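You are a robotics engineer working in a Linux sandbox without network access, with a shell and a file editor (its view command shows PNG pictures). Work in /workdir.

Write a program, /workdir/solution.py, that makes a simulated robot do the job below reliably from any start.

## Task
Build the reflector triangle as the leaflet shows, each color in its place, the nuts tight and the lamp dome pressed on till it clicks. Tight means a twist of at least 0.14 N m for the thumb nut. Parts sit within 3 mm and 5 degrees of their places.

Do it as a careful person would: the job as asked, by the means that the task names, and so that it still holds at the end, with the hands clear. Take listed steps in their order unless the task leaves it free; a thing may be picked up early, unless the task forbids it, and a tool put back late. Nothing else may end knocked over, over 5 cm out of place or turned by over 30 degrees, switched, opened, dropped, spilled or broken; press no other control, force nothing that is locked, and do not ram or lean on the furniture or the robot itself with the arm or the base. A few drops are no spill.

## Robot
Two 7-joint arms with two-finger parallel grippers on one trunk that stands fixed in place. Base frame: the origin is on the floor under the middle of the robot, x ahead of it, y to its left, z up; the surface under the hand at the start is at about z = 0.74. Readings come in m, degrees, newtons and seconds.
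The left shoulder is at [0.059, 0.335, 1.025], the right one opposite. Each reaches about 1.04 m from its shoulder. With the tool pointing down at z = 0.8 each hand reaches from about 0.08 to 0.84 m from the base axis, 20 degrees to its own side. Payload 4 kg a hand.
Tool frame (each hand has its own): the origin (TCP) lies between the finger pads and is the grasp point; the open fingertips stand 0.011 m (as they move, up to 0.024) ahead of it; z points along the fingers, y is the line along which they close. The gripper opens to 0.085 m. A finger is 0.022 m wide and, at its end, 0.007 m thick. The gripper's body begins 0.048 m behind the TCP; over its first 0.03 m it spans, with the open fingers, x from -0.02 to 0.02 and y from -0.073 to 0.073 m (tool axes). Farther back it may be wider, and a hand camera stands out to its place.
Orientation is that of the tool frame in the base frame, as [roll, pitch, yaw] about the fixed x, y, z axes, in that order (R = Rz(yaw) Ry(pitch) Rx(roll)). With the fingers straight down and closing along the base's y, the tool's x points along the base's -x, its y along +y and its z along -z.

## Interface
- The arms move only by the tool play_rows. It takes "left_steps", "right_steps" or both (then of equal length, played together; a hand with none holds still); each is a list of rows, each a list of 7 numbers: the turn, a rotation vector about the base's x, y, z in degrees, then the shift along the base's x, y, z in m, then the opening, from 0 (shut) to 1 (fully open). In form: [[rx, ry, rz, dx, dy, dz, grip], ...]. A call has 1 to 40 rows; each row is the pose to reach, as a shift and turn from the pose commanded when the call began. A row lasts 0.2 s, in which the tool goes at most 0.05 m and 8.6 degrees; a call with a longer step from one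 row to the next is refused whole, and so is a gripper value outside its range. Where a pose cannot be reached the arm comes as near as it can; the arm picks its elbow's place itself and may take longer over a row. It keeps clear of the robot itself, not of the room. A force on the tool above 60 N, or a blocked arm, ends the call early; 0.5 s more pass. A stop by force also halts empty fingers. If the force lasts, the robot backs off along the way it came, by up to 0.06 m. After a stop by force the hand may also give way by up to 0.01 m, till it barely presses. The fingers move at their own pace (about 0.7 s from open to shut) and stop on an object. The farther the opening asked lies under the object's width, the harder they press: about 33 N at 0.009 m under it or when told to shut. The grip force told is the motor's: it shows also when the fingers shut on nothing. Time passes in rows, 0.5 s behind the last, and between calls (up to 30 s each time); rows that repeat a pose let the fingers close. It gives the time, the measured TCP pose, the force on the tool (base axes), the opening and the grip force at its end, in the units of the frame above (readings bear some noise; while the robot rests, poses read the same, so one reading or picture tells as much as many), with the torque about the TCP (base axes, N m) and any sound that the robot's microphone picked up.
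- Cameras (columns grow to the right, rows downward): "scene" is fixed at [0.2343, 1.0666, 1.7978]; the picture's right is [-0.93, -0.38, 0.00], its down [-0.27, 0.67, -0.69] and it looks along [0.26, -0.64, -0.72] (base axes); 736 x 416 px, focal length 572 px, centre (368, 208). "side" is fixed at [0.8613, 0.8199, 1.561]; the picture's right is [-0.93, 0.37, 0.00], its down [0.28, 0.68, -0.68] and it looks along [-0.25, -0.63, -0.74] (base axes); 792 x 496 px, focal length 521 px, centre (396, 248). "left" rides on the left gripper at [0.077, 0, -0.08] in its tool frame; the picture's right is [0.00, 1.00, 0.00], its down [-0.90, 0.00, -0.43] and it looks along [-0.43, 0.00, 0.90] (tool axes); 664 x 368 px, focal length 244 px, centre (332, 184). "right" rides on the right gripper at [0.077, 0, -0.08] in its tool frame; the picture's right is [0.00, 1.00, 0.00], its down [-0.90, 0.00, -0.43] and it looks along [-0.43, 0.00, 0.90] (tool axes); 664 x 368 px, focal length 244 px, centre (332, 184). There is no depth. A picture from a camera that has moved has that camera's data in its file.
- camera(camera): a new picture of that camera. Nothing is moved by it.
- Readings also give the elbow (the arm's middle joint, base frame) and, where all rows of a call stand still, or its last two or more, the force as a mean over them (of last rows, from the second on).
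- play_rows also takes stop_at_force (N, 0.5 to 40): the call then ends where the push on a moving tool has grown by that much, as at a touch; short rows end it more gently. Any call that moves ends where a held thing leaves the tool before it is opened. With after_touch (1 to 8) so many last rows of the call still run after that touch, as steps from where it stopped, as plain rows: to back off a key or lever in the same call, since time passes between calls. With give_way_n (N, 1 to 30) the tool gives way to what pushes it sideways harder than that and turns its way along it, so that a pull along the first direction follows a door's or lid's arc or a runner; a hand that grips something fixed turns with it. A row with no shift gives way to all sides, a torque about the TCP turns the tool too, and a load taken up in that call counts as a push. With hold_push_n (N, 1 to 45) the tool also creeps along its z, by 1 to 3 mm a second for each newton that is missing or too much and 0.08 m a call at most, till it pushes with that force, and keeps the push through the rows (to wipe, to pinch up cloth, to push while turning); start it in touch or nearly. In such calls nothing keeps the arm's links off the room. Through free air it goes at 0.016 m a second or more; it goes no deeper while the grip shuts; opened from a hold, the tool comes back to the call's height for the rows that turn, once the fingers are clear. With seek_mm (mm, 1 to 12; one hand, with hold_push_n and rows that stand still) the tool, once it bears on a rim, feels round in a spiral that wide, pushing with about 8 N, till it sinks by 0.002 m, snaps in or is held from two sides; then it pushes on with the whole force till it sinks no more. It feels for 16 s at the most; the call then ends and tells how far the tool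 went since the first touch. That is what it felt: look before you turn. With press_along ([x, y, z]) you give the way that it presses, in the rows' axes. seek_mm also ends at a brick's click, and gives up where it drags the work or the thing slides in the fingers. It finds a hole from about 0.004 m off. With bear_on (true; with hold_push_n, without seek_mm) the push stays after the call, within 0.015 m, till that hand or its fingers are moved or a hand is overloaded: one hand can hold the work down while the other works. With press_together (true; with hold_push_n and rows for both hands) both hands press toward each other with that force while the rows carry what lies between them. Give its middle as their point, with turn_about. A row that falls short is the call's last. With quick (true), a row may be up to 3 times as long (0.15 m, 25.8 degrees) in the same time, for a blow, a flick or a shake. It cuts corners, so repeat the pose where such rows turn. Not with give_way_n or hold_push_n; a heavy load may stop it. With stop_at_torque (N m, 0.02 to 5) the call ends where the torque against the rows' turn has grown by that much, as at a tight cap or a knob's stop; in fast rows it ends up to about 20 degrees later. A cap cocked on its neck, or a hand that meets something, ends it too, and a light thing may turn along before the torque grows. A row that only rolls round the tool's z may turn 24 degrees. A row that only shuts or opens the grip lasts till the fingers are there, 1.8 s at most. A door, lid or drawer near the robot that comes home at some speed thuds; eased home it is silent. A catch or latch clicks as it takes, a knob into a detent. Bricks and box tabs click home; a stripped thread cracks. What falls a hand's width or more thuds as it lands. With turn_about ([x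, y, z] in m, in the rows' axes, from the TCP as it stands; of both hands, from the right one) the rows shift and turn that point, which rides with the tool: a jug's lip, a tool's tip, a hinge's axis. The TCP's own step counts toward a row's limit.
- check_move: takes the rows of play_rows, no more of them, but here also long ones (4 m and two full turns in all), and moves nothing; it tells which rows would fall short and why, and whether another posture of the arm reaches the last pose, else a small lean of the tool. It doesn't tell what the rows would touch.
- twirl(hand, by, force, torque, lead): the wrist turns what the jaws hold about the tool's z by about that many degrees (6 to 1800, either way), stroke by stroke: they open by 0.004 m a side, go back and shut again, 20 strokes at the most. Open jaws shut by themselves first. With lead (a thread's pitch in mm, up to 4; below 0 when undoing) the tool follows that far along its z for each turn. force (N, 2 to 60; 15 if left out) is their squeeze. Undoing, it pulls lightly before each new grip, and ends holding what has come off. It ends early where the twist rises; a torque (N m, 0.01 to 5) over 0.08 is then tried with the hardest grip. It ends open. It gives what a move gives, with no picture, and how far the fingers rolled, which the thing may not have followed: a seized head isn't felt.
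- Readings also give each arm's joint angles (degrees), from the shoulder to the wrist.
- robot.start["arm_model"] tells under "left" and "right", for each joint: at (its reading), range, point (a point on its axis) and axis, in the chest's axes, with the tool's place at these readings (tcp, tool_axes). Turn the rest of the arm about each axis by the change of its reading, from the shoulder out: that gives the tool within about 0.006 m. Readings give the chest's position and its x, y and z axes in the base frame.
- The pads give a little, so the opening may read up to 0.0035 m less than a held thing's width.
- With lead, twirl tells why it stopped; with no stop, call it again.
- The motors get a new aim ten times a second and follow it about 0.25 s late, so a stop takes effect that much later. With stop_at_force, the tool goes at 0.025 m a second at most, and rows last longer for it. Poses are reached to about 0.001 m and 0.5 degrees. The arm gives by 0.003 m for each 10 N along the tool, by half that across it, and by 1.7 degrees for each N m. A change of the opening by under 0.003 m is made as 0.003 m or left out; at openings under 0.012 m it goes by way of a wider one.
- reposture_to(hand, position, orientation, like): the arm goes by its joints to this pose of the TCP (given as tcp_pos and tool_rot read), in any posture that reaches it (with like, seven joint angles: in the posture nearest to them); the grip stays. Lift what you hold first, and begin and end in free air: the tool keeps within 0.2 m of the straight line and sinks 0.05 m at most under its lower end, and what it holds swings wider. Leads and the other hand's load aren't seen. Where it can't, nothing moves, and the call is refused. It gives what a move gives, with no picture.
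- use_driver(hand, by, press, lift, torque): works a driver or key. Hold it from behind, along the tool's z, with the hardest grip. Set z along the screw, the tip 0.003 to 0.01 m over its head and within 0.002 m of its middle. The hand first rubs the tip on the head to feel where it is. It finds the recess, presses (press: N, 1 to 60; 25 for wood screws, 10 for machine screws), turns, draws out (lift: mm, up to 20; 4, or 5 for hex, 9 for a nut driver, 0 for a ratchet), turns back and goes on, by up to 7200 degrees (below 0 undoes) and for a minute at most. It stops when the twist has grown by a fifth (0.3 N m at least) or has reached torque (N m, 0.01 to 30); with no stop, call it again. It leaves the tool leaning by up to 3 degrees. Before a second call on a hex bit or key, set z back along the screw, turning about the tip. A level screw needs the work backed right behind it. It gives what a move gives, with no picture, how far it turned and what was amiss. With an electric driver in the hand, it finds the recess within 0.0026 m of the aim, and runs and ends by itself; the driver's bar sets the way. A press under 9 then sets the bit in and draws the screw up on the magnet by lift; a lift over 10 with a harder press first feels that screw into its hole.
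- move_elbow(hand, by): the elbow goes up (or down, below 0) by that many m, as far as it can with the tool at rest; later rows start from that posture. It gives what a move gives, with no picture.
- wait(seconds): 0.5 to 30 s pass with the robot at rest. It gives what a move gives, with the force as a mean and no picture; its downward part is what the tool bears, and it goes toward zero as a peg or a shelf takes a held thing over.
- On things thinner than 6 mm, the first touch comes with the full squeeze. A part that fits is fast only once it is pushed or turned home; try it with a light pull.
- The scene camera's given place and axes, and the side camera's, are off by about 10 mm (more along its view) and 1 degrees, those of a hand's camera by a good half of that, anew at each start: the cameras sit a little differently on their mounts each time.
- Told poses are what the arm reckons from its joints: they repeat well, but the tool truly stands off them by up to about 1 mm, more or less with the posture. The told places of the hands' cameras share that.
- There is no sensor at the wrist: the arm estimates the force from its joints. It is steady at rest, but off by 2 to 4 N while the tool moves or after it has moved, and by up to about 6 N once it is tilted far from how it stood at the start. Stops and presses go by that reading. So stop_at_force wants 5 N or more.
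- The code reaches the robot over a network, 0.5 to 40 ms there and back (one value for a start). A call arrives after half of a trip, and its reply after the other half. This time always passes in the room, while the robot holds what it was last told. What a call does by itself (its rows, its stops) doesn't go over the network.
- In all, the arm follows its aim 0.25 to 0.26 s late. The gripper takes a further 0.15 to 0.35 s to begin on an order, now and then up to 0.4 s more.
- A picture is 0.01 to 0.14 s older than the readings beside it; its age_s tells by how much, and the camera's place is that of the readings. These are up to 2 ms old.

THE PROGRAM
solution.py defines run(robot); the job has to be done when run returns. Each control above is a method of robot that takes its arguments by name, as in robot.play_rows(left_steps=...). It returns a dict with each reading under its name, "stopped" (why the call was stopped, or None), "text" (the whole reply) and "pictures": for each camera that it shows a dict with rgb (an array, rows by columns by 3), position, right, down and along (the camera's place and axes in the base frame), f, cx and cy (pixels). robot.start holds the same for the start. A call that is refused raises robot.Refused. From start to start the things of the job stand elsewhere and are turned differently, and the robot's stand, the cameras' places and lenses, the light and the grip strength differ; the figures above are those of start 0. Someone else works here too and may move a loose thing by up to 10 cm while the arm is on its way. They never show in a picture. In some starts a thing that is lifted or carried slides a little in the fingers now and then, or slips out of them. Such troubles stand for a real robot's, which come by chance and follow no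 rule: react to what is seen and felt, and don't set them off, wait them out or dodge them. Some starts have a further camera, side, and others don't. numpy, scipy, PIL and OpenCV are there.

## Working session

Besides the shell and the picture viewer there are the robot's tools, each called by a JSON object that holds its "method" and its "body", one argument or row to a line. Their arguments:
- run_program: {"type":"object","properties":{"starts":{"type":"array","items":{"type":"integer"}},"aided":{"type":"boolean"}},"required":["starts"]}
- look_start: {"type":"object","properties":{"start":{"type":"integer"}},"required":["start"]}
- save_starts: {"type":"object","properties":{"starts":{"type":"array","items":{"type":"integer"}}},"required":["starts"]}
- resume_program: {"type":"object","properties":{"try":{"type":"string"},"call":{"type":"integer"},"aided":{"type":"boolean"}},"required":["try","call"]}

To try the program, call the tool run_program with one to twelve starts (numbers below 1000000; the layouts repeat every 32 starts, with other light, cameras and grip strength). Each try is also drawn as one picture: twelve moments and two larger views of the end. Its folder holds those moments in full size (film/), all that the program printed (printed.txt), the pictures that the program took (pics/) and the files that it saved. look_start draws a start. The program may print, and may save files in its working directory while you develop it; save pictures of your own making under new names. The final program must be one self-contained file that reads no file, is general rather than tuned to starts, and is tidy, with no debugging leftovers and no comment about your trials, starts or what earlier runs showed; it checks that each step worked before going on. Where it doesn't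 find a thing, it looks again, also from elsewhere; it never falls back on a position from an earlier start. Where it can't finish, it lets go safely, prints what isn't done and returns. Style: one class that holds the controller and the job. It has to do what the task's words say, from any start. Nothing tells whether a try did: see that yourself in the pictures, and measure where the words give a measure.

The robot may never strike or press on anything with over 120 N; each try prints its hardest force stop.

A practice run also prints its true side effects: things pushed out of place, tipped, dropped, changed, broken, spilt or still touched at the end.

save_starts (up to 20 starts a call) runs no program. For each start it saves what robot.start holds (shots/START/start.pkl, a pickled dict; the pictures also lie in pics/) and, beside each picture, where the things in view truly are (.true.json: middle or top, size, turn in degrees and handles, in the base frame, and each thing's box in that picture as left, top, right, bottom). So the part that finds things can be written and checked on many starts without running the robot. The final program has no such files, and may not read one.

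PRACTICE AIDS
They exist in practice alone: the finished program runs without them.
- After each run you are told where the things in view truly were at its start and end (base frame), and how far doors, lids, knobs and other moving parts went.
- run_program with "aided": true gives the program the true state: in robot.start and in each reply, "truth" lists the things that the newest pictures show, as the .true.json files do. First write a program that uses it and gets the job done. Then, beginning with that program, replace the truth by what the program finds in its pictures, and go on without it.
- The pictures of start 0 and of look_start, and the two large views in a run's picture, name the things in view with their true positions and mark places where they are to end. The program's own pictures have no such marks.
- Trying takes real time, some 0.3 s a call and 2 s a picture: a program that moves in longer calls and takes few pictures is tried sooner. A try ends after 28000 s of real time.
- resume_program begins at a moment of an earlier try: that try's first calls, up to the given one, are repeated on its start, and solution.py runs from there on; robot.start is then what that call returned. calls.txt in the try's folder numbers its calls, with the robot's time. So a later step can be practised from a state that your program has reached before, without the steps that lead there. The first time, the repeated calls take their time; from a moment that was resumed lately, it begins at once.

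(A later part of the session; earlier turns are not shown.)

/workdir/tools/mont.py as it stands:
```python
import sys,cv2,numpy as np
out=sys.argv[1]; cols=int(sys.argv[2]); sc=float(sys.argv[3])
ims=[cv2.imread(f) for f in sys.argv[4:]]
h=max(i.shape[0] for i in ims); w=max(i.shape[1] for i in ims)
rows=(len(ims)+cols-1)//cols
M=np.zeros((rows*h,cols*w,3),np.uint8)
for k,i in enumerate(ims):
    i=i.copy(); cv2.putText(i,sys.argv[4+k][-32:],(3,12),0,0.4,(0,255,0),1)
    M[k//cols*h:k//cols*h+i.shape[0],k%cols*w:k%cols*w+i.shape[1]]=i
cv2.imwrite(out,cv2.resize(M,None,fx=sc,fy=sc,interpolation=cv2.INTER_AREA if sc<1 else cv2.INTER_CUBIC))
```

```bash
cd /workdir; cat > tools/summ2.py <<'E'
import json,glob,sys,pickle
for s in sys.argv[1:]:
    th={}
    for f in glob.glob(f'shots/{s}/pics/*.true.json'):
        for t in json.load(open(f))['things']:
            th[(t['name'],tuple(t['centre']))]=t
    d=pickle.load(open(f'shots/{s}/start.pkl','rb'))
    o=f'{s} n={len(th)} side={"side" in d["pictures"]} '
    for k in sorted(th):
        t=th[k]
        if 'reflector' not in k[0]: o+=f"{k[0][:5]}{t['centre']} y{t['yaw']:.0f} t{t['tilt']} "
    r=[t for k,t in th.items() if 'reflector' in k[0]]
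    o+=f"tilts {[t['tilt'] for t in r if t['tilt']]} x {min(t['centre'][0] for t in r)}-{max(t['centre'][0] for t in r)} y {min(t['centre'][1] for t in r)} {max(t['centre'][1] for t in r)} ch{d['chest position']}"
    print(o)
E
python3 tools/summ2.py $(seq 0 31)
```

```text
0 n=16 side=True back [0.656, 0.22, 0.764] y-90 t0 flash[0.762, 0.355, 0.758] y-90 t0 orang[0.656, 0.49, 0.765] y-90 t0 thumb[0.775, -0.007, 0.757] y119 t0 tilts [] x 0.378-0.79 y -0.23 0.048 ch[-0.0002, -0.0, 1.0248]
1 n=16 side=True back [0.606, 0.07, 0.764] y-90 t0 flash[0.712, 0.205, 0.758] y-90 t0 orang[0.529, 0.35, 0.765] y3 t0 thumb[0.698, -0.132, 0.757] y169 t0 tilts [25] x 0.449-0.775 y -0.4 -0.102 ch[-0.0, 0.0, 1.0251]
2 n=16 side=True back [0.656, 0.17, 0.764] y-90 t0 flash[0.734, 0.391, 0.758] y95 t0 orang[0.558, 0.439, 0.764] y180 t6 thumb[0.802, -0.02, 0.757] y-174 t0 tilts [19] x 0.501-0.83 y -0.298 -0.002 ch[-0.0, 0.0002, 1.025]
3 n=16 side=True back [0.606, 0.27, 0.764] y-90 t0 flash[0.712, 0.405, 0.758] y-90 t0 orang[0.487, 0.547, 0.762] y90 t6 thumb[0.735, 0.068, 0.757] y44 t0 tilts [24, 16] x 0.347-0.771 y -0.192 0.098 ch[-0.0001, -0.0, 1.0248]
4 n=16 side=True back [0.606, 0.17, 0.764] y-90 t0 flash[0.712, 0.305, 0.758] y-90 t0 orang[0.449, 0.456, 0.759] y78 t5 thumb[0.725, -0.059, 0.757] y112 t0 tilts [] x 0.348-0.786 y -0.341 -0.002 ch[0.0001, -0.0, 1.0248]
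5 n=16 side=True back [0.656, 0.22, 0.764] y-90 t0 flash[0.792, 0.428, 0.758] y95 t0 orang[0.597, 0.534, 0.765] y-19 t0 thumb[0.741, 0.027, 0.757] y0 t0 tilts [26, 28] x 0.459-0.823 y -0.22 0.048 ch[0.0, -0.0, 1.0248]
6 n=16 side=True back [0.606, 0.22, 0.764] y-90 t0 flash[0.712, 0.355, 0.758] y-90 t0 orang[0.476, 0.511, 0.761] y79 t6 thumb[0.702, 0.019, 0.757] y-157 t0 tilts [26, 27] x 0.483-0.787 y -0.261 0.058 ch[-0.0, 0.0001, 1.0247]
7 n=16 side=True back [0.656, 0.07, 0.764] y-90 t0 flash[0.762, 0.205, 0.758] y-90 t0 orang[0.656, 0.34, 0.765] y-90 t0 thumb[0.748, -0.142, 0.757] y-44 t0 tilts [28] x 0.482-0.823 y -0.405 -0.102 ch[0.0, 0.0002, 1.0248]
8 n=16 side=True back [0.606, 0.22, 0.764] y-90 t0 flash[0.712, 0.355, 0.758] y-90 t0 orang[0.501, 0.544, 0.762] y55 t4 thumb[0.717, 0.01, 0.757] y-90 t0 tilts [] x 0.412-0.792 y -0.201 0.048 ch[-0.0, 0.0, 1.0248]
9 n=16 side=True back [0.606, 0.22, 0.764] y-90 t0 flash[0.712, 0.355, 0.758] y-90 t0 orang[0.49, 0.54, 0.762] y68 t5 thumb[0.725, 0.024, 0.757] y-7 t0 tilts [21, 29, 18] x 0.441-0.692 y -0.26 0.048 ch[0.0, 0.0, 1.0248]
10 n=16 side=True back [0.606, 0.17, 0.764] y-90 t0 flash[0.698, 0.375, 0.758] y77 t0 orang[0.509, 0.437, 0.764] y-9 t6 thumb[0.749, 0.205, 0.757] y-54 t0 tilts [17, 27] x 0.448-0.783 y -0.296 -0.002 ch[0.0001, -0.0001, 1.0247]
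11 n=16 side=True back [0.606, 0.17, 0.764] y-90 t0 flash[0.712, 0.305, 0.758] y-90 t0 orang[0.606, 0.44, 0.765] y-90 t0 thumb[0.712, -0.009, 0.757] y95 t0 tilts [] x 0.371-0.766 y -0.293 0.003 ch[-0.0001, -0.0, 1.0249]
12 n=16 side=True back [0.656, 0.22, 0.764] y-90 t0 flash[0.762, 0.355, 0.758] y-90 t0 orang[0.571, 0.526, 0.765] y67 t0 thumb[0.787, 0.032, 0.757] y92 t0 tilts [17] x 0.427-0.832 y -0.189 0.057 ch[0.0002, -0.0001, 1.0248]
13 n=16 side=True back [0.606, 0.22, 0.764] y-90 t0 flash[0.712, 0.355, 0.758] y-90 t0 orang[0.606, 0.49, 0.765] y-90 t0 thumb[0.687, 0.02, 0.757] y92 t0 tilts [30, 21] x 0.496-0.778 y -0.286 0.048 ch[-0.0002, -0.0003, 1.0247]
14 n=16 side=True back [0.606, 0.07, 0.764] y-90 t0 flash[0.712, 0.205, 0.758] y-90 t0 orang[0.606, 0.34, 0.765] y-90 t0 thumb[0.746, -0.144, 0.757] y-7 t0 tilts [26] x 0.439-0.68 y -0.402 -0.102 ch[-0.0001, 0.0001, 1.0247]
15 n=16 side=True back [0.656, 0.12, 0.764] y-90 t0 flash[0.762, 0.255, 0.758] y-90 t0 orang[0.57, 0.432, 0.765] y73 t0 thumb[0.758, -0.06, 0.757] y-94 t0 tilts [] x 0.552-0.815 y -0.38 -0.042 ch[0.0, 0.0, 1.0246]
16 n=16 side=True back [0.606, 0.12, 0.764] y-90 t0 flash[0.712, 0.255, 0.758] y-90 t0 orang[0.606, 0.39, 0.765] y-90 t0 thumb[0.745, -0.089, 0.757] y21 t0 tilts [19, 25] x 0.502-0.78 y -0.384 -0.052 ch[-0.0001, -0.0001, 1.0249]
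17 n=16 side=True back [0.606, 0.07, 0.764] y-90 t0 flash[0.712, 0.205, 0.758] y-90 t0 orang[0.511, 0.379, 0.765] y10 t5 thumb[0.717, -0.14, 0.757] y-90 t0 tilts [18] x 0.487-0.766 y -0.414 -0.098 ch[0.0001, -0.0001, 1.025]
18 n=16 side=True back [0.656, 0.17, 0.764] y-90 t0 flash[0.762, 0.305, 0.758] y-90 t0 orang[0.656, 0.44, 0.765] y-90 t0 thumb[0.671, -0.054, 0.757] y-180 t0 tilts [27, 23, 29] x 0.489-0.805 y -0.247 -0.002 ch[-0.0, -0.0001, 1.0247]
19 n=16 side=True back [0.656, 0.22, 0.764] y-90 t0 flash[0.71, 0.415, 0.758] y-107 t0 orang[0.533, 0.494, 0.761] y87 t6 thumb[0.761, -0.01, 0.757] y-23 t0 tilts [26] x 0.445-0.815 y -0.201 0.048 ch[-0.0001, 0.0001, 1.0249]
20 n=16 side=True back [0.656, 0.17, 0.764] y-90 t0 flash[0.762, 0.305, 0.758] y-90 t0 orang[0.656, 0.44, 0.765] y-90 t0 thumb[0.739, -0.051, 0.757] y9 t0 tilts [] x 0.552-0.749 y -0.295 -0.002 ch[0.0, -0.0, 1.025]
21 n=16 side=True back [0.606, 0.12, 0.764] y-90 t0 flash[0.673, 0.342, 0.758] y11 t0 orang[0.519, 0.395, 0.765] y-90 t6 thumb[0.747, -0.059, 0.757] y37 t0 tilts [19] x 0.394-0.781 y -0.296 -0.052 ch[0.0001, -0.0, 1.0247]
22 n=16 side=True back [0.606, 0.27, 0.764] y-90 t0 flash[0.712, 0.405, 0.758] y-90 t0 orang[0.606, 0.54, 0.765] y-90 t0 thumb[0.751, 0.06, 0.757] y7 t0 tilts [] x 0.502-0.786 y -0.236 0.098 ch[-0.0, -0.0001, 1.0248]
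23 n=16 side=True back [0.606, 0.17, 0.764] y-90 t0 flash[0.724, 0.399, 0.758] y-1 t0 orang[0.517, 0.438, 0.765] y178 t5 thumb[0.704, -0.019, 0.757] y-89 t0 tilts [23, 17] x 0.429-0.744 y -0.256 -0.002 ch[-0.0, 0.0001, 1.0247]
24 n=16 side=True back [0.606, 0.17, 0.764] y-90 t0 flash[0.712, 0.305, 0.758] y-90 t0 orang[0.606, 0.44, 0.765] y-90 t0 thumb[0.728, -0.056, 0.757] y-12 t0 tilts [] x 0.382-0.786 y -0.224 -0.002 ch[0.0001, -0.0001, 1.0248]
25 n=16 side=True back [0.656, 0.12, 0.764] y-90 t0 flash[0.762, 0.255, 0.758] y-90 t0 orang[0.656, 0.39, 0.765] y-90 t0 thumb[0.752, -0.107, 0.757] y-100 t0 tilts [] x 0.415-0.712 y -0.346 -0.052 ch[0.0, -0.0, 1.0248]
26 n=16 side=True back [0.606, 0.27, 0.764] y-90 t0 flash[0.712, 0.405, 0.758] y-90 t0 orang[0.489, 0.604, 0.762] y-5 t6 thumb[0.717, 0.06, 0.757] y-90 t0 tilts [] x 0.427-0.737 y -0.245 0.098 ch[0.0002, -0.0, 1.0248]
27 n=16 side=True back [0.656, 0.22, 0.764] y-90 t0 flash[0.762, 0.355, 0.758] y-90 t0 orang[0.656, 0.49, 0.765] y-90 t0 thumb[0.78, 0.03, 0.757] y-30 t0 tilts [] x 0.478-0.836 y -0.236 0.048 ch[0.0001, 0.0001, 1.0249]
28 n=16 side=True back [0.656, 0.22, 0.764] y-90 t0 flash[0.762, 0.355, 0.758] y-90 t0 orang[0.656, 0.49, 0.765] y-90 t0 thumb[0.748, 0.02, 0.757] y159 t0 tilts [22] x 0.552-0.827 y -0.248 0.048 ch[-0.0001, 0.0, 1.0247]
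29 n=16 side=True back [0.606, 0.12, 0.764] y-90 t0 flash[0.712, 0.255, 0.758] y-90 t0 orang[0.481, 0.43, 0.761] y62 t6 thumb[0.736, -0.089, 0.757] y-126 t0 tilts [21] x 0.395-0.778 y -0.346 -0.052 ch[0.0001, 0.0001, 1.0249]
30 n=16 side=True back [0.656, 0.12, 0.764] y-90 t0 flash[0.789, 0.338, 0.758] y-161 t0 orang[0.535, 0.383, 0.762] y179 t6 thumb[0.767, -0.09, 0.757] y-90 t0 tilts [19] x 0.477-0.792 y -0.396 -0.052 ch[0.0, 0.0001, 1.0248]
31 n=16 side=True back [0.656, 0.07, 0.764] y-90 t0 flash[0.762, 0.205, 0.758] y-90 t0 orang[0.656, 0.34, 0.765] y-90 t0 thumb[0.794, 0.026, 0.757] y-178 t0 tilts [21] x 0.522-0.782 y -0.427 -0.102 ch[0.0, 0.0, 1.0247]
```

```bash
cd /workdir; cat > tools/geo.py <<'E'
import json,numpy as np
def cam(f):
    c=json.load(open(f)); return {k:np.array(v) for k,v in c.items()}
def ray(c,u,v):
    d=c['along']+c['right']*(u-c['cx'])/c['f']+c['down']*(v-c['cy'])/c['f']; return d/np.linalg.norm(d)
def tri(*obs):
    A=np.zeros((3,3));b=np.zeros(3)
    for c,u,v in obs:
        d=ray(c,u,v);M=np.eye(3)-np.outer(d,d);A+=M;b+=M@c['position']
    return np.linalg.solve(A,b)
def onz(c,u,v,z):
    d=ray(c,u,v);return c['position']+d*(z-c['position'][2])/d[2]
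def proj(c,P):
    d=np.asarray(P)-c['position'];w=d@c['along']
    return np.stack([c['cx']+c['f']*(d@c['right'])/w,c['cy']+c['f']*(d@c['down'])/w],-1)
E
python3 -c "
import sys;sys.path.append('tools')
from geo import *
a=cam('start0/pics/000_scene.json');b=cam('start0/pics/000_side.json')
print(tri((a,125,198),(b,173,416)),tri((a,213,298),(b,326,455)))
for p in [(186,356),(327,411),(452,143)]: print(onz(a,*p,0.749))
"; python3 tools/mont.py tmp/m.png 2 1.2 shots/{1,3,4,7}/pics/000_side.png
```

```text
[1.00365142 0.48377362 0.97788609] [0.84728337 0.48992832 0.71954761]
[0.80237017 0.65869132 0.749     ]
[0.48672824 0.6550787  0.749     ]
[ 0.49274666 -0.2010827   0.749     ]
```

View /workdir/tmp/m.png

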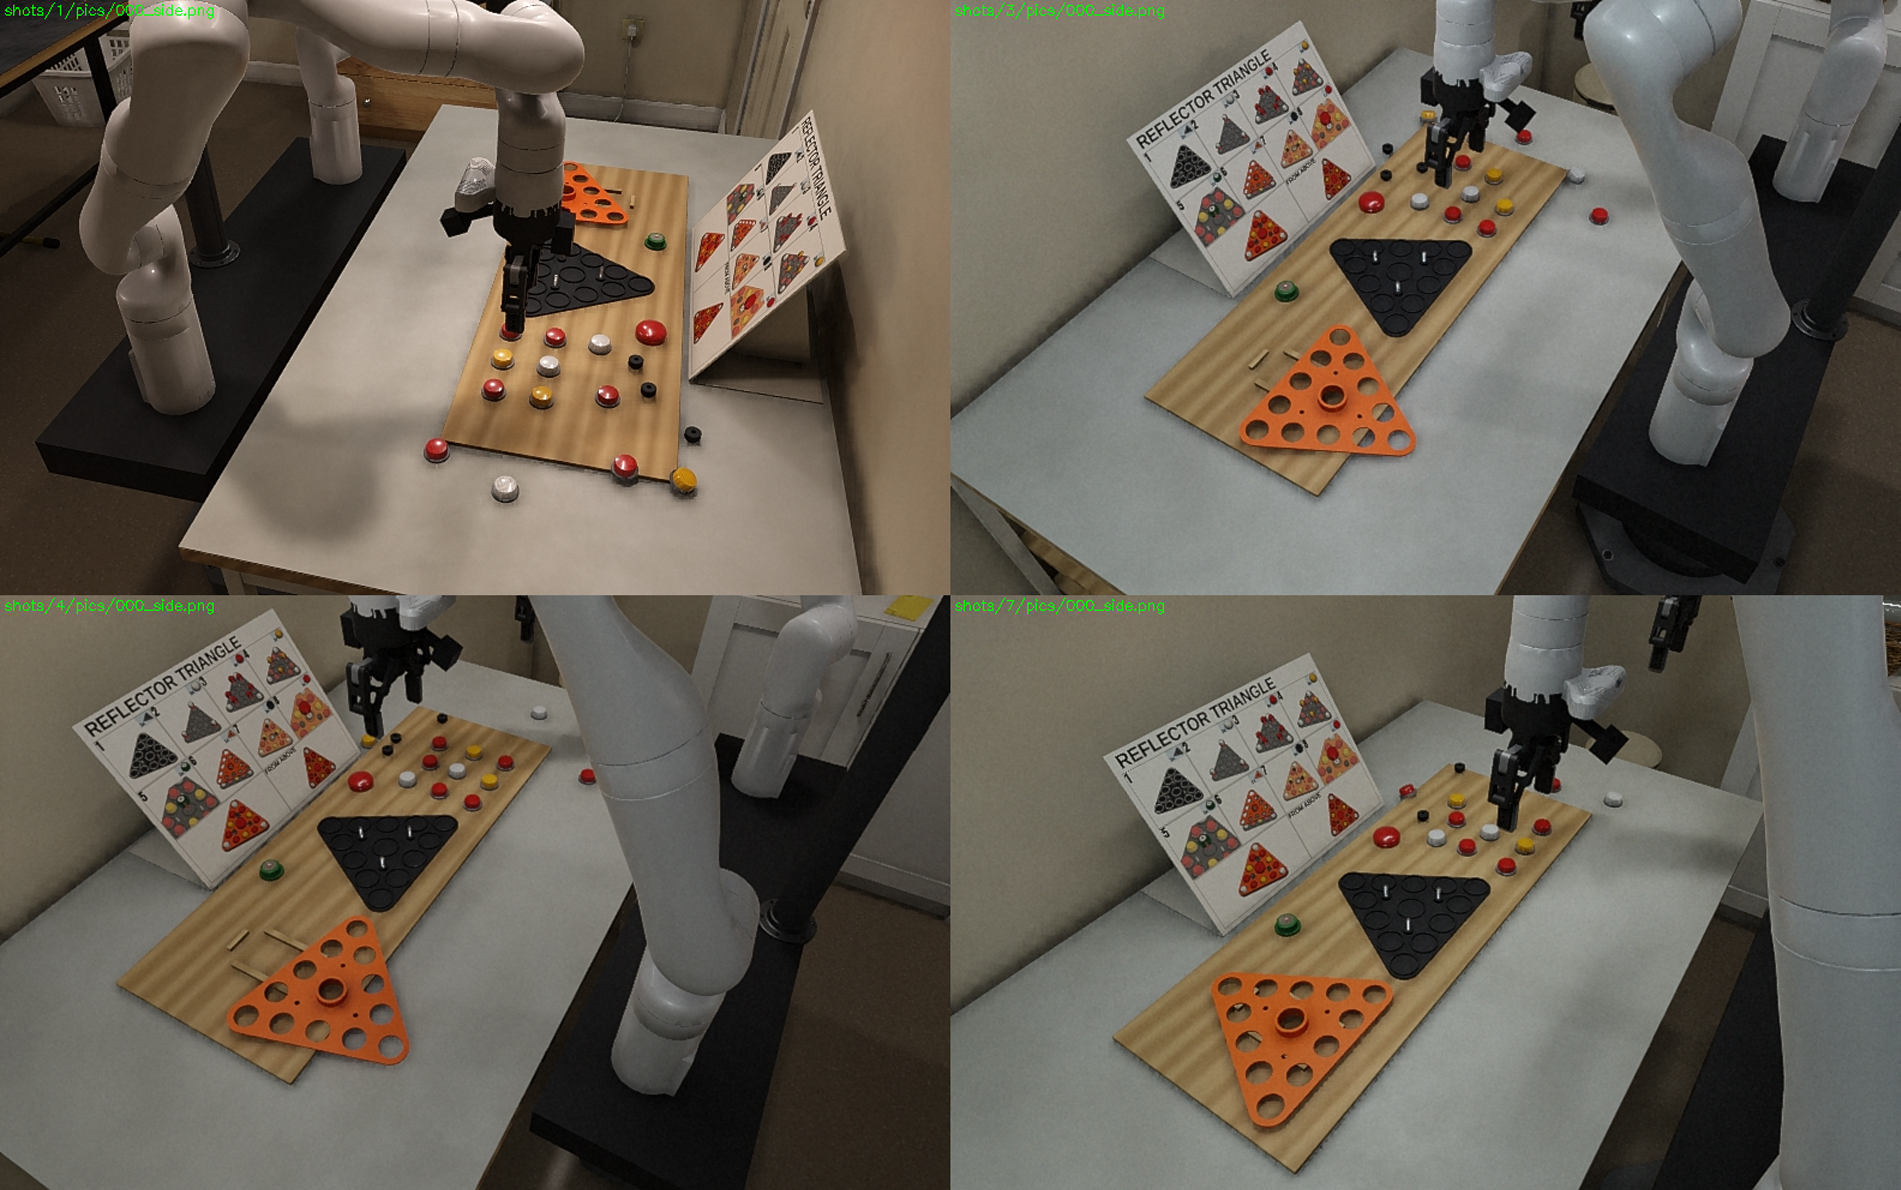

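```bash
cd /workdir; cat > tools/base.py <<'E'
import numpy as np, cv2, pickle, json
from scipy.spatial.transform import Rotation as Rot
DOWN=np.diag([-1.,1,-1])
def Rz(d): return Rot.from_euler('z',d,degrees=True).as_matrix()
def Ry(d): return Rot.from_euler('y',d,degrees=True).as_matrix()
def Rx(d): return Rot.from_euler('x',d,degrees=True).as_matrix()
CAM=np.array([0.077,0,-0.08])
class B:
    def __init__(s,robot):
        s.r=robot; s.last=robot.start; s.cmd={}; s.g={}
        for h in('left','right'):
            s.sync(h); s.g[h]=min(1,s.last[h+'_opening']/0.085)
    def pose(s,h):
        return np.array(s.last[h+'_tcp_pos']),Rot.from_euler('xyz',s.last[h+'_tool_rot'],degrees=True).as_matrix()
    def sync(s,h): s.cmd[h]=s.pose(h)
    def move(s,h,p=None,R=None,g=None,step=0.04,deg=8,hold=0,**k):
        p0,R0=s.cmd[h]
        p=p0 if p is None else np.array(p,float); R=R0 if R is None else R
        if g is not None: s.g[h]=g
        rv=Rot.from_matrix(R@R0.T).as_rotvec(degrees=True); d=p-p0
        n=max(1,int(np.ceil(max(np.linalg.norm(d)/step,np.linalg.norm(rv)/deg))))
        rows=[[*map(float,rv*i/n),*map(float,d*i/n),float(s.g[h])] for i in range(1,n+1)]
        rows+=[rows[-1]]*hold
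        s.last=s.r.play_rows(**{h+'_steps':rows},**k)
        s.cmd[h]=(p,R)
        if s.last['stopped'] or 'hold_push_n' in k or 'give_way_n' in k: s.sync(h)
        return s.last
    def say(s,h,tag=''):
        l=s.last
        print(tag,'t',l['clock'],l[h+'_tcp_pos'],l[h+'_tool_rot'],'F',l[h+'_ft_force'],'T',l[h+'_torque'],'op',l[h+'_opening'],l[h+'_grip_force'],'q',l[h+'_joint angles'],'stop',l['stopped'],
          [x for x in l['text'].split('\n') if not x.startswith(('left_','right_','chest','clock'))])
    def camat(s,h,c,R):
        s.move(h,np.array(c)-R@CAM,R); s.say(h)
        return s.r.camera(camera=h)
E
cat tools/base.py > solution.py; cat >> solution.py <<'E'
def run(robot):
    b=B(robot)
    print(json.dumps(robot.start.get('truth')))
    r=b.move('left',[0.6,0.25,1.05],DOWN)
    print(r['text']); print(r.keys(), r['pictures'].keys())
    R=Ry(-33)@DOWN
    n=np.array([-0.85,0,0.52]);up=np.array([0.52,0,0.85]);c=np.array([0.905,0.26,0.86])
    r=b.camat('left',c+n*0.3,R)
    print(r['text']); print(r.keys(), r['pictures'].keys())
    for u in (0.08,0.0):
        for y in (0.11,-0.11):
            b.camat('left',c+n*0.18+up*u+[0,y,0],R)
    b.camat('left',[0.62,0.22,1.0],Ry(20)@DOWN)
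    b.camat('left',[0.52,0.22,0.92],DOWN)
    b.camat('left',[0.52,0.49,0.92],DOWN)
    b.camat('left',[0.62,0.49,1.0],Ry(20)@DOWN)
    b.move('left',[0.762,0.355,0.81],DOWN);robot.camera(camera='left')
    b.move('left',[0.5,0.45,1.0],DOWN)
    for p in ([0.775,-0.007],[0.76,0.08],[0.622,-0.019],[0.552,-0.086]):
        b.move('right',[*p,0.85],DOWN);robot.camera(camera='right')
        b.move('right',[*p,0.80],DOWN);robot.camera(camera='right');b.say('right')
        b.move('right',[*p,0.85],DOWN)
E
```

```text
(no output)
```

{"method": "run_program", "body": {
  "starts": [0],
  "aided": true
}}

```text
start 0: the program ran to its end; ended at 43 s after 42 calls; force stops 0; side effects: none; picture: runs/003_start0/film.png
truly, at the start (base frame, m): back plate middle [0.656, 0.22, 0.764], turned -90.0 degrees; white round reflector middle [0.622, -0.019, 0.758], turned -90.0 degrees; red round reflector middle [0.552, 0.048, 0.758], turned -90.0 degrees; yellow round reflector middle [0.708, -0.025, 0.758], turned -154.0 degrees; red round reflector middle [0.59, -0.184, 0.758], turned 158.0 degrees; white round reflector middle [0.378, -0.23, 0.749], turned 11.0 degrees; red round reflector middle [0.79, -0.178, 0.758], turned -141.0 degrees; yellow round reflector middle [0.552, -0.019, 0.758], turned -90.0 degrees; red round reflector middle [0.622, 0.048, 0.758], turned -90.0 degrees; white round reflector middle [0.692, 0.048, 0.758], turned -90.0 degrees; red round reflector middle [0.552, -0.086, 0.758], turned -90.0 degrees; yellow round reflector middle [0.622, -0.086, 0.758], turned -90.0 degrees; red round reflector middle [0.715, -0.175, 0.758], turned 5.0 degrees; flasher unit middle [0.762, 0.355, 0.758], turned -90.0 degrees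; orange face plate middle [0.656, 0.49, 0.765], turned -90.0 degrees; thumb nut middle [0.775, -0.007, 0.757], turned 119.0 degrees
truly, at the end (base frame, m): back plate middle [0.656, 0.22, 0.764], turned -90.0 degrees; white round reflector middle [0.622, -0.019, 0.758], turned -90.0 degrees; red round reflector middle [0.552, 0.048, 0.758], turned -90.0 degrees; yellow round reflector middle [0.708, -0.025, 0.758], turned -154.0 degrees; red round reflector middle [0.59, -0.184, 0.758], turned 158.0 degrees; white round reflector middle [0.378, -0.23, 0.749], turned 11.0 degrees; red round reflector middle [0.79, -0.178, 0.758], turned -141.0 degrees; yellow round reflector middle [0.552, -0.019, 0.758], turned -90.0 degrees; red round reflector middle [0.622, 0.048, 0.758], turned -90.0 degrees; white round reflector middle [0.692, 0.048, 0.758], turned -90.0 degrees; red round reflector middle [0.552, -0.086, 0.758], turned -90.0 degrees; yellow round reflector middle [0.622, -0.086, 0.758], turned -90.0 degrees; red round reflector middle [0.715, -0.175, 0.758], turned 5.0 degrees; flasher unit middle [0.762, 0.355, 0.758], turned -90.0 degrees; orange face plate middle [0.656, 0.49, 0.765], turned -90.0 degrees; thumb nut middle [0.775, -0.007, 0.757], turned 119.0 degrees
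 161.7] stop None ["left joints allow a turn about the tool's z of: [20.0, -360.0]"]
 t 12.8 [0.8601, 0.151, 0.9289] [179.9, 32.9, 180.0] F [-1.8, -2.0, -1.0] T [0.28, -0.63, 0.29] op 0.0852 0.1 q [5.8, 59.6, -31.0, 45.5, 45.6, 51.8, 144.4] stop None ["left joints allow a turn about the tool's z of: [30.0, -360.0]"]
 t 15.7 [0.6802, 0.2142, 0.8999] [-180.0, -15.6, -180.0] F [-0.7, -0.2, 0.3] T [-0.03, -0.2, -0.07] op 0.0852 0.1 q [7.8, 74.7, -35.4, 6.3, 31.2, 115.4, 167.4] stop None ['left hand out of reach, approached as far as the arm can: row 7 (row 7: joint 4, 6 at its end (1 is at the shoulder); short by 0.017 m and 4.0 degrees)', "left joints allow a turn about the tool's z of: [0.0, -340.0]"]
 t 17.9 [0.6126, 0.2142, 0.8415] [179.9, 4.4, -179.9] F [0.7, 0.2, -0.2] T [0.04, -0.05, 0.05] op 0.0852 0.0 q [-13.6, 53.9, -50.9, 81.5, 47.2, 62.4, 134.3] stop None ["left joints allow a turn about the tool's z of: [50.0, -360.0]"]
 t 19.8 [0.613, 0.4836, 0.8413] [-179.8, 4.2, 179.9] F [0.2, -1.3, 0.3] T [-0.01, -0.19, 0.03] op 0.0852 0.1 q [-42.3, 55.8, -52.8, 78.9, 46.5, 63.4, 164.2] stop None ["left joints allow a turn about the tool's z of: [20.0, -360.0]"]
 t 21.8 [0.668, 0.4843, 0.8889] [180.0, -12.1, -179.9] F [-0.5, -1.5, 1.0] T [0.08, -0.41, -0.22] op 0.0852 0.1 q [-24.6, 76.1, -84.8, 28.7, 77.7, 111.8, 175.2] stop None ['left hand out of reach, approached as far as the arm can: row 3 (row 3: joint 7 at its end (1 is at the shoulder); short by 0.016 m and 4.0 degrees)', "left joints allow a turn about the tool's z of: [0.0, -350.0]"]
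 t 30.9 [0.7173, -0.0476, 0.8387] [179.9, 0.2, -180.0] F [0.6, 0.0, 0.5] T [0.02, 0.18, -0.04] op 0.0852 0.0 q [19.1, 73.9, -31.2, 18.5, 29.8, 89.9, 151.4] stop None ["right joints allow a turn about the tool's z of: [330.0, -20.0]"]
 t 33.8 [0.7112, -0.0285, 0.8385] [179.7, 0.7, -180.0] F [0.9, -1.5, 1.8] T [0.23, 0.22, 0.05] op 0.0852 0.0 q [20.7, 73.6, -30.2, 19.1, 28.9, 89.0, 149.8] stop None ["right joints allow a turn about the tool's z of: [330.0, -20.0]"]
 t 38.6 [0.5742, -0.1261, 0.838] [179.7, 0.6, 180.0] F [-0.3, -0.4, 2.3] T [0.05, -0.09, 0.15] op 0.0852 0.2 q [4.0, 48.6, -32.5, 80.2, 28.2, 58.6, 137.9] stop None ["right joints allow a turn about the tool's z of: [360.0, -60.0]"]
 t 42.3 [0.5035, -0.195, 0.8378] [179.6, 0.6, 180.0] F [-1.3, -0.4, 1.0] T [-0.01, 0.0, 0.14] op 0.0852 0.1 q [-5.2, 39.8, -34.1, 99.9, 28.6, 48.5, 138.2] stop None ["right joints allow a turn about the tool's z of: [360.0, -70.0]"]
```

```bash
cd /workdir; ls runs/003_start0 runs/003_start0/pics; cut -c1-420 runs/003_start0/printed.txt | head -50; cat runs/003_start0/calls.txt | head -20
```

```text
runs/003_start0:
calls.txt
film
film.png
pics
printed.txt
solution.py

runs/003_start0/pics:
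000_left.json
000_left.png
000_right.json
000_right.png
000_scene.json
000_scene.png
000_side.json
000_side.png
003_left.json
003_left.png
005_left.json
005_left.png
008_left.json
008_left.png
010_left.json
010_left.png
013_left.json
013_left.png
015_left.json
015_left.png
018_left.json
018_left.png
020_left.json
020_left.png
022_left.json
022_left.png
025_left.json
025_left.png
029_right.json
029_right.png
031_right.json
031_right.png
034_right.json
034_right.png
036_right.json
036_right.png
040_right.json
040_right.png
042_right.json
042_right.png
046_right.json
046_right.png
048_right.json
048_right.png
[{"name": "back plate", "centre": [0.656, 0.22, 0.764], "size": [0.25, 0.223, 0.031], "yaw": -90.0, "tilt": 0, "foot_top_z": [0.749, 0.78]}, {"name": "white round reflector", "centre": [0.622, -0.019, 0.758], "size": [0.036, 0.036, 0.018], "yaw": -90.0, "tilt": 0, "foot_top_z": [0.749, 0.767]}, {"name": "red round reflector", "centre": [0.552, 0.048, 0.758], "size": [0.036, 0.036, 0.018], "yaw": -90.0, "tilt": 0, "fo
clock: 1.6
left_tcp_pos: [0.6003, 0.2498, 1.0494]
left_tool_rot: [-179.8, -0.2, 180.0]
left_ft_force: [-1.7, 0.3, 0.1]
left_torque: [-0.05, -0.18, 0.01]
left_opening: 0.0852
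left_grip_force: 0.0
left_joint angles: [-11.1, 39.6, -43.6, 58.2, 25.8, 90.9, 155.2]
left_elbow: [0.3191, 0.3878, 1.3518]
right_tcp_pos: [0.5087, -0.1909, 1.0326]
right_tool_rot: [180.0, 0.1, -180.0]
right_ft_force: [-0.9, 0.4, -0.2]
right_torque: [-0.03, -0.18, -0.02]
right_opening: 0.0852
right_grip_force: 0.0
right_joint angles: [-10.8, 29.6, -46.4, 79.0, 21.3, 80.2, 144.6]
right_elbow: [0.259, -0.3749, 1.393]
left joints allow a turn about the tool's z of: [30.0, -360.0]
chest position: [-0.0002, -0.0, 1.0248]
chest axes: [[1.0, 0.0, 0.0], [0.0, 1.0, 0.0], [0.0, 0.0, 1.0]]
dict_keys(['stopped', 'text', 'clock', 'left_tcp_pos', 'left_tool_rot', 'left_ft_force', 'left_torque', 'left_opening', 'left_grip_force', 'left_joint angles', 'left_elbow', 'right_tcp_pos', 'right_tool_rot', 'right_ft_force', 'right_torque', 'right_opening', 'right_grip_force', 'right_joint angles', 'right_elbow', "left joints allow a turn about the tool's z of", 'chest position', 'chest axes', 'truth', 'pictures'])
 t 3.1 [0.7585, 0.2592, 0.991] [180.0, 32.6, -179.8] F [-2.2, -0.9, -1.0] T [-0.1, -0.66, 0.18] op 0.0852 0.0 q [-11.7, 40.5, -36.1, 75.1, 43.2, 43.5, 143.9] stop None ["left joints allow a turn about the tool's z of: [40.0, -360.0]"]
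taken
dict_keys(['stopped', 'text', 'taken', 'truth', 'pictures']) dict_keys(['left'])
 t 4.8 [0.9015, 0.3691, 0.9966] [179.9, 32.8, 179.9] F [-0.2, -1.3, -2.8] T [0.01, -0.43, 0.02] op 0.0852 0.0 q [-11.1, 62.7, -40.4, 27.1, 39.1, 63.1, 173.2] stop None ["left joints allow a turn about the tool's z of: [0.0, -360.0]"]
 t 7.4 [0.9015, 0.1498, 0.9965] [179.9, 32.9, 180.0] F [-1.0, -1.6, -1.2] T [0.11, -0.32, 0.23] op 0.0852 0.0 q [14.3, 71.0, -32.9, 3.3, 41.5, 74.6, 164.0] stop None ["left joints allow a turn about the tool's z of: [10.0, -340.0]"]
 t 10.3 [0.8603, 0.3684, 0.9278] [179.9, 32.9, 179.9] F [-1.4, -0.3, -1.7] T [-0.1, -0.33, 0.14] op 0.0852 0.0 q [-17.7, 57.6, -38.5, 53.9, 42.8, 45.7, 161.7] stop None ["left joints allow a turn about the tool's z of: [20.0, -360.0]"]
 t 12.8 [0.8601, 0.151, 0.9289] [179.9, 32.9, 180.0] F [-1.8, -2.0, -1.0] T [0.28, -0.63, 0.29] op 0.0852 0.1 q [5.8, 59.6, -31.0, 45.5, 45.6, 51.8, 144.4] stop None ["left joints allow a turn about the tool's z of: [30.0, -360.0]"]
 t 15.7 [0.6802, 0.2142, 0.8999] [-180.0, -15.6, -180.0] F [-0.7, -0.2, 0.3] T [-0.03, -0.2, -0.07] op 0.0852 0.1 q [7.8, 74.7, -35.4, 6.3, 31.2, 115.4, 167.4] stop None ['left hand out of reach, approached as far as the arm can: row 7 (row 7: joint 4, 6 at its end (1 is at the shoulder); short by 0.017 m and 4.0 degrees)', "left joints allow a turn about the tool's z of: [0.0, -340.0]"]
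 t 17.9 [0.6126, 0.2142, 0.8415] [179.9, 4.4, -179.9] F [0.7, 0.2, -0.2] T [0.04, -0.05, 0.05] op 0.0852 0.0 q [-13.6, 53.9, -50.9, 81.5, 47.2, 62.4, 134.3] stop None ["left joints allow a turn about the tool's z of: [50.0, -360.0]"]
 t 19.8 [0.613, 0.4836, 0.8413] [-179.8, 4.2, 179.9] F [0.2, -1.3, 0.3] T [-0.01, -0.19, 0.03] op 0.0852 0.1 q [-42.3, 55.8, -52.8, 78.9, 46.5, 63.4, 164.2] stop None ["left joints allow a turn about the tool's z of: [20.0, -360.0]"]
 t 21.8 [0.668, 0.4843, 0.8889] [180.0, -12.1, -179.9] F [-0.5, -1.5, 1.0] T [0.08, -0.41, -0.22] op 0.0852 0.1 q [-24.6, 76.1, -84.8, 28.7, 77.7, 111.8, 175.2] stop None ['left hand out of reach, approached as far as the arm can: row 3 (row 3: joint 7 at its end (1 is at the shoulder); short by 0.016 m and 4.0 degrees)', "left joints allow a turn about the tool's z of: [0.0, -350.0]"]
 t 30.9 [0.7173, -0.0476, 0.8387] [179.9, 0.2, -180.0] F [0.6, 0.0, 0.5] T [0.02, 0.18, -0.04] op 0.0852 0.0 q [19.1, 73.9, -31.2, 18.5, 29.8, 89.9, 151.4] stop None ["right joints allow a turn about the tool's z of: [330.0, -20.0]"]
 t 33.8 [0.7112, -0.0285, 0.8385] [179.7, 0.7, -180.0] F [0.9, -1.5, 1.8] T [0.23, 0.22, 0.05] op 0.0852 0.0 q [20.7, 73.6, -30.2, 19.1, 28.9, 89.0, 149.8] stop None ["right joints allow a turn about the tool's z of: [330.0, -20.0]"]
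 t 38.6 [0.5742, -0.1261, 0.838] [179.7, 0.6, 180.0] F [-0.3, -0.4, 2.3] T [0.05, -0.09, 0.15] op 0.0852 0.2 q [4.0, 48.6, -32.5, 80.2, 28.2, 58.6, 137.9] stop None ["right joints allow a turn about the tool's z of: [360.0, -60.0]"]
 t 42.3 [0.5035, -0.195, 0.8378] [179.6, 0.6, 180.0] F [-1.3, -0.4, 1.0] T [-0.01, 0.0, 0.14] op 0.0852 0.1 q [-5.2, 39.8, -34.1, 99.9, 28.6, 48.5, 138.2] stop None ["right joints allow a turn about the tool's z of: [360.0, -70.0]"]
1 1.6 s play_rows
2 3.1 s play_rows
3 3.1 s camera
4 4.8 s play_rows
5 4.8 s camera
6 7.4 s play_rows
7 7.4 s camera
8 10.3 s play_rows
9 10.3 s camera
10 12.8 s play_rows
11 12.8 s camera
12 15.7 s play_rows
13 15.7 s camera
14 17.9 s play_rows
15 17.9 s camera
16 19.8 s play_rows
17 19.8 s camera
18 21.8 s play_rows
19 21.9 s camera
20 24.2 s play_rows
```

View /workdir/runs/003_start0/film.png

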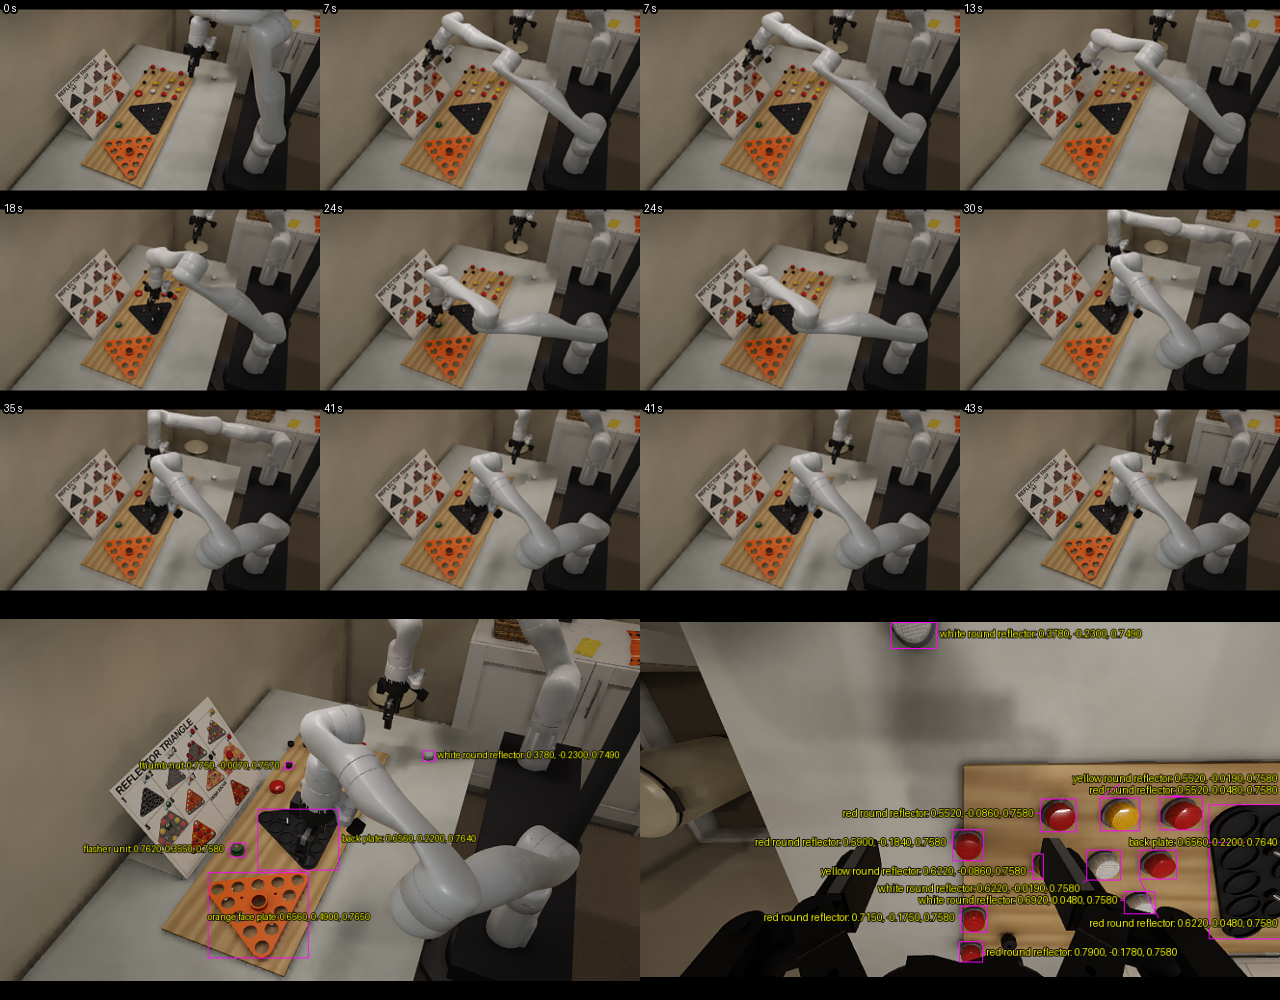

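```bash
cd /workdir; python3 -c "
import cv2,numpy as np
ims=[cv2.imread(f'runs/003_start0/pics/{n}_left.png')[::-1,::-1] for n in ['005','008','010','013']]
M=np.vstack([np.hstack(ims[:2]),np.hstack(ims[2:])])
cv2.imwrite('tmp/m.png',cv2.resize(M,None,fx=1.5,fy=1.5,interpolation=cv2.INTER_CUBIC))"
```

```text
(no output)
```

View /workdir/tmp/m.png

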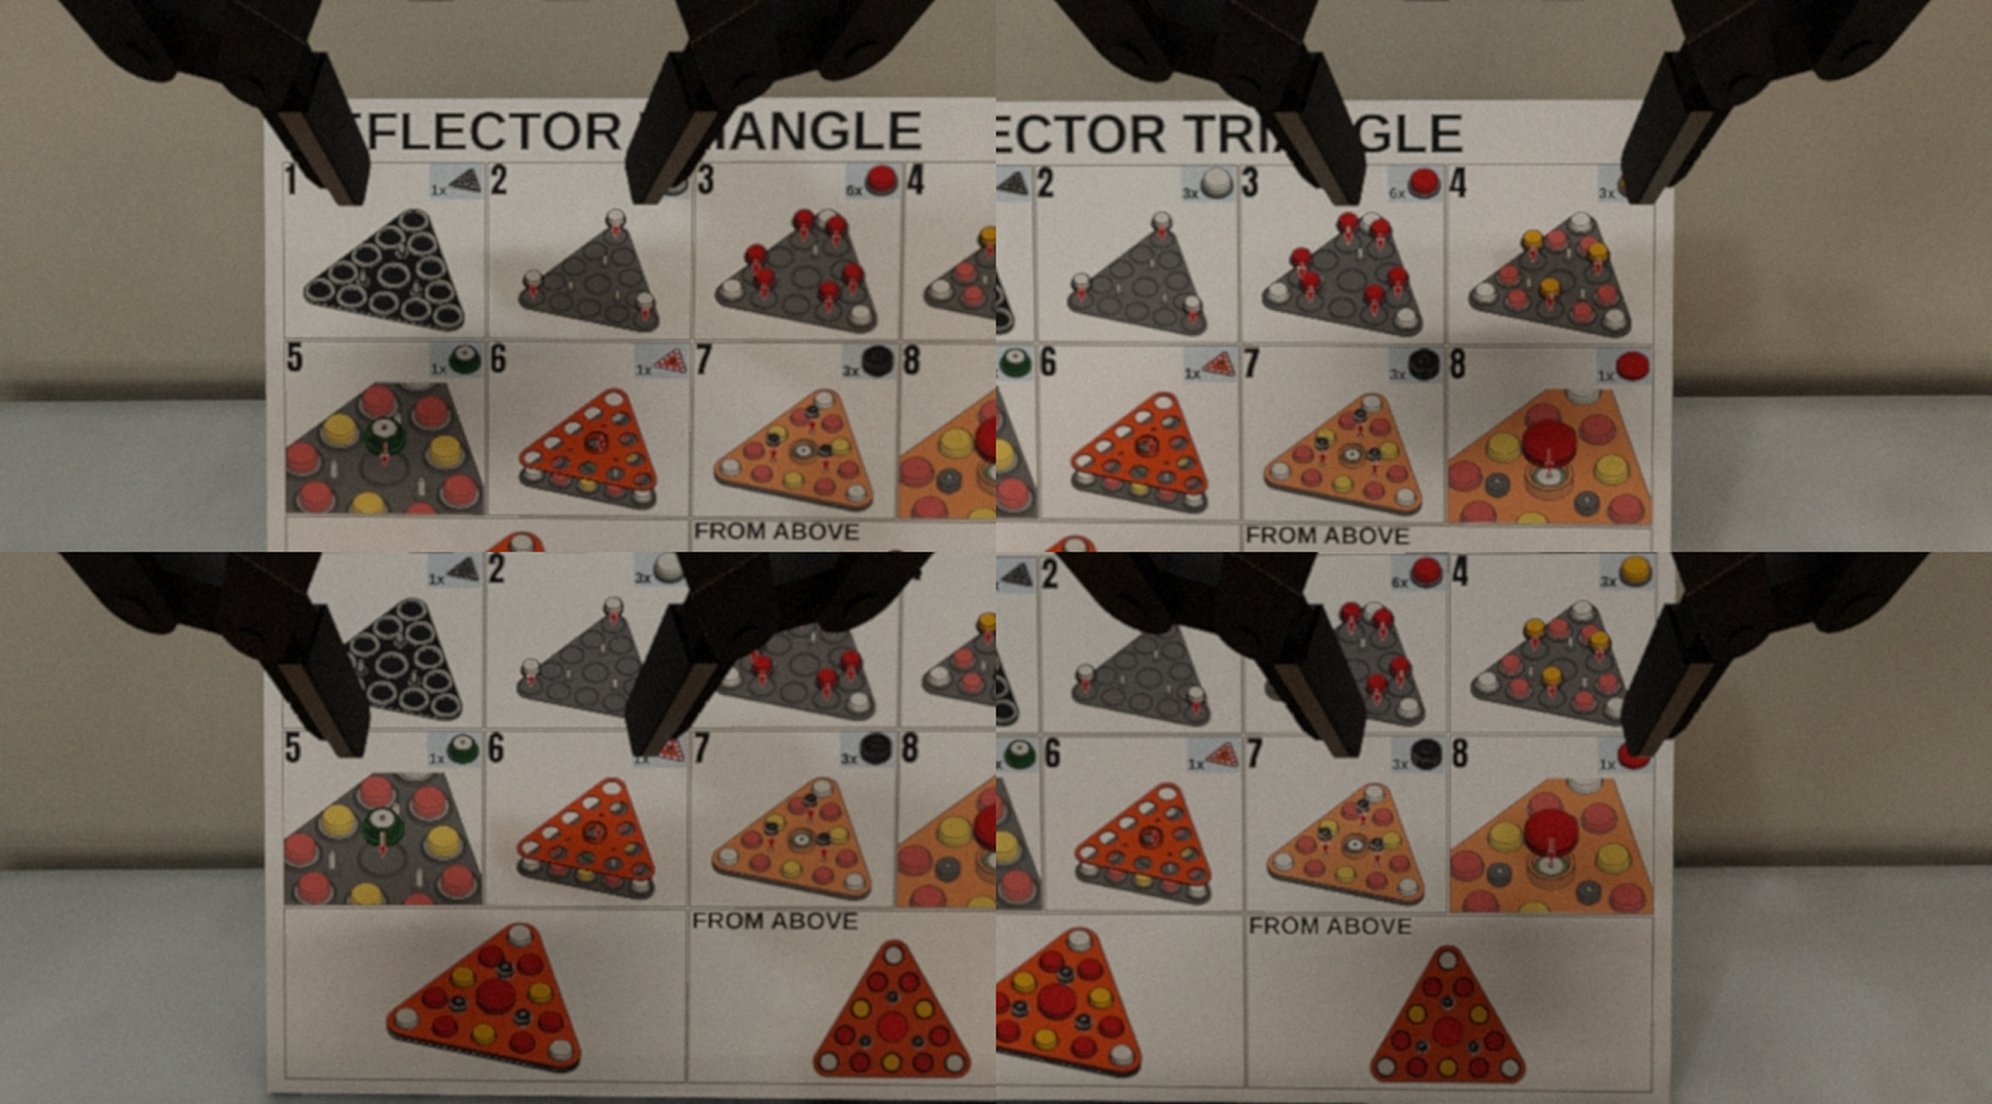

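```bash
cd /workdir
python3 -c "
import cv2,numpy as np
ims=[cv2.imread(f'runs/003_start0/pics/{n}.png') for n in ['018_left','020_left','025_left','036_right']]
M=np.vstack([np.hstack(ims[:2]),np.hstack(ims[2:])])
M=(255*(M/255.)**0.7).astype(np.uint8)
cv2.imwrite('tmp/m.png',cv2.resize(M,None,fx=1.5,fy=1.5,interpolation=cv2.INTER_CUBIC))"
```

```text
(no output)
```

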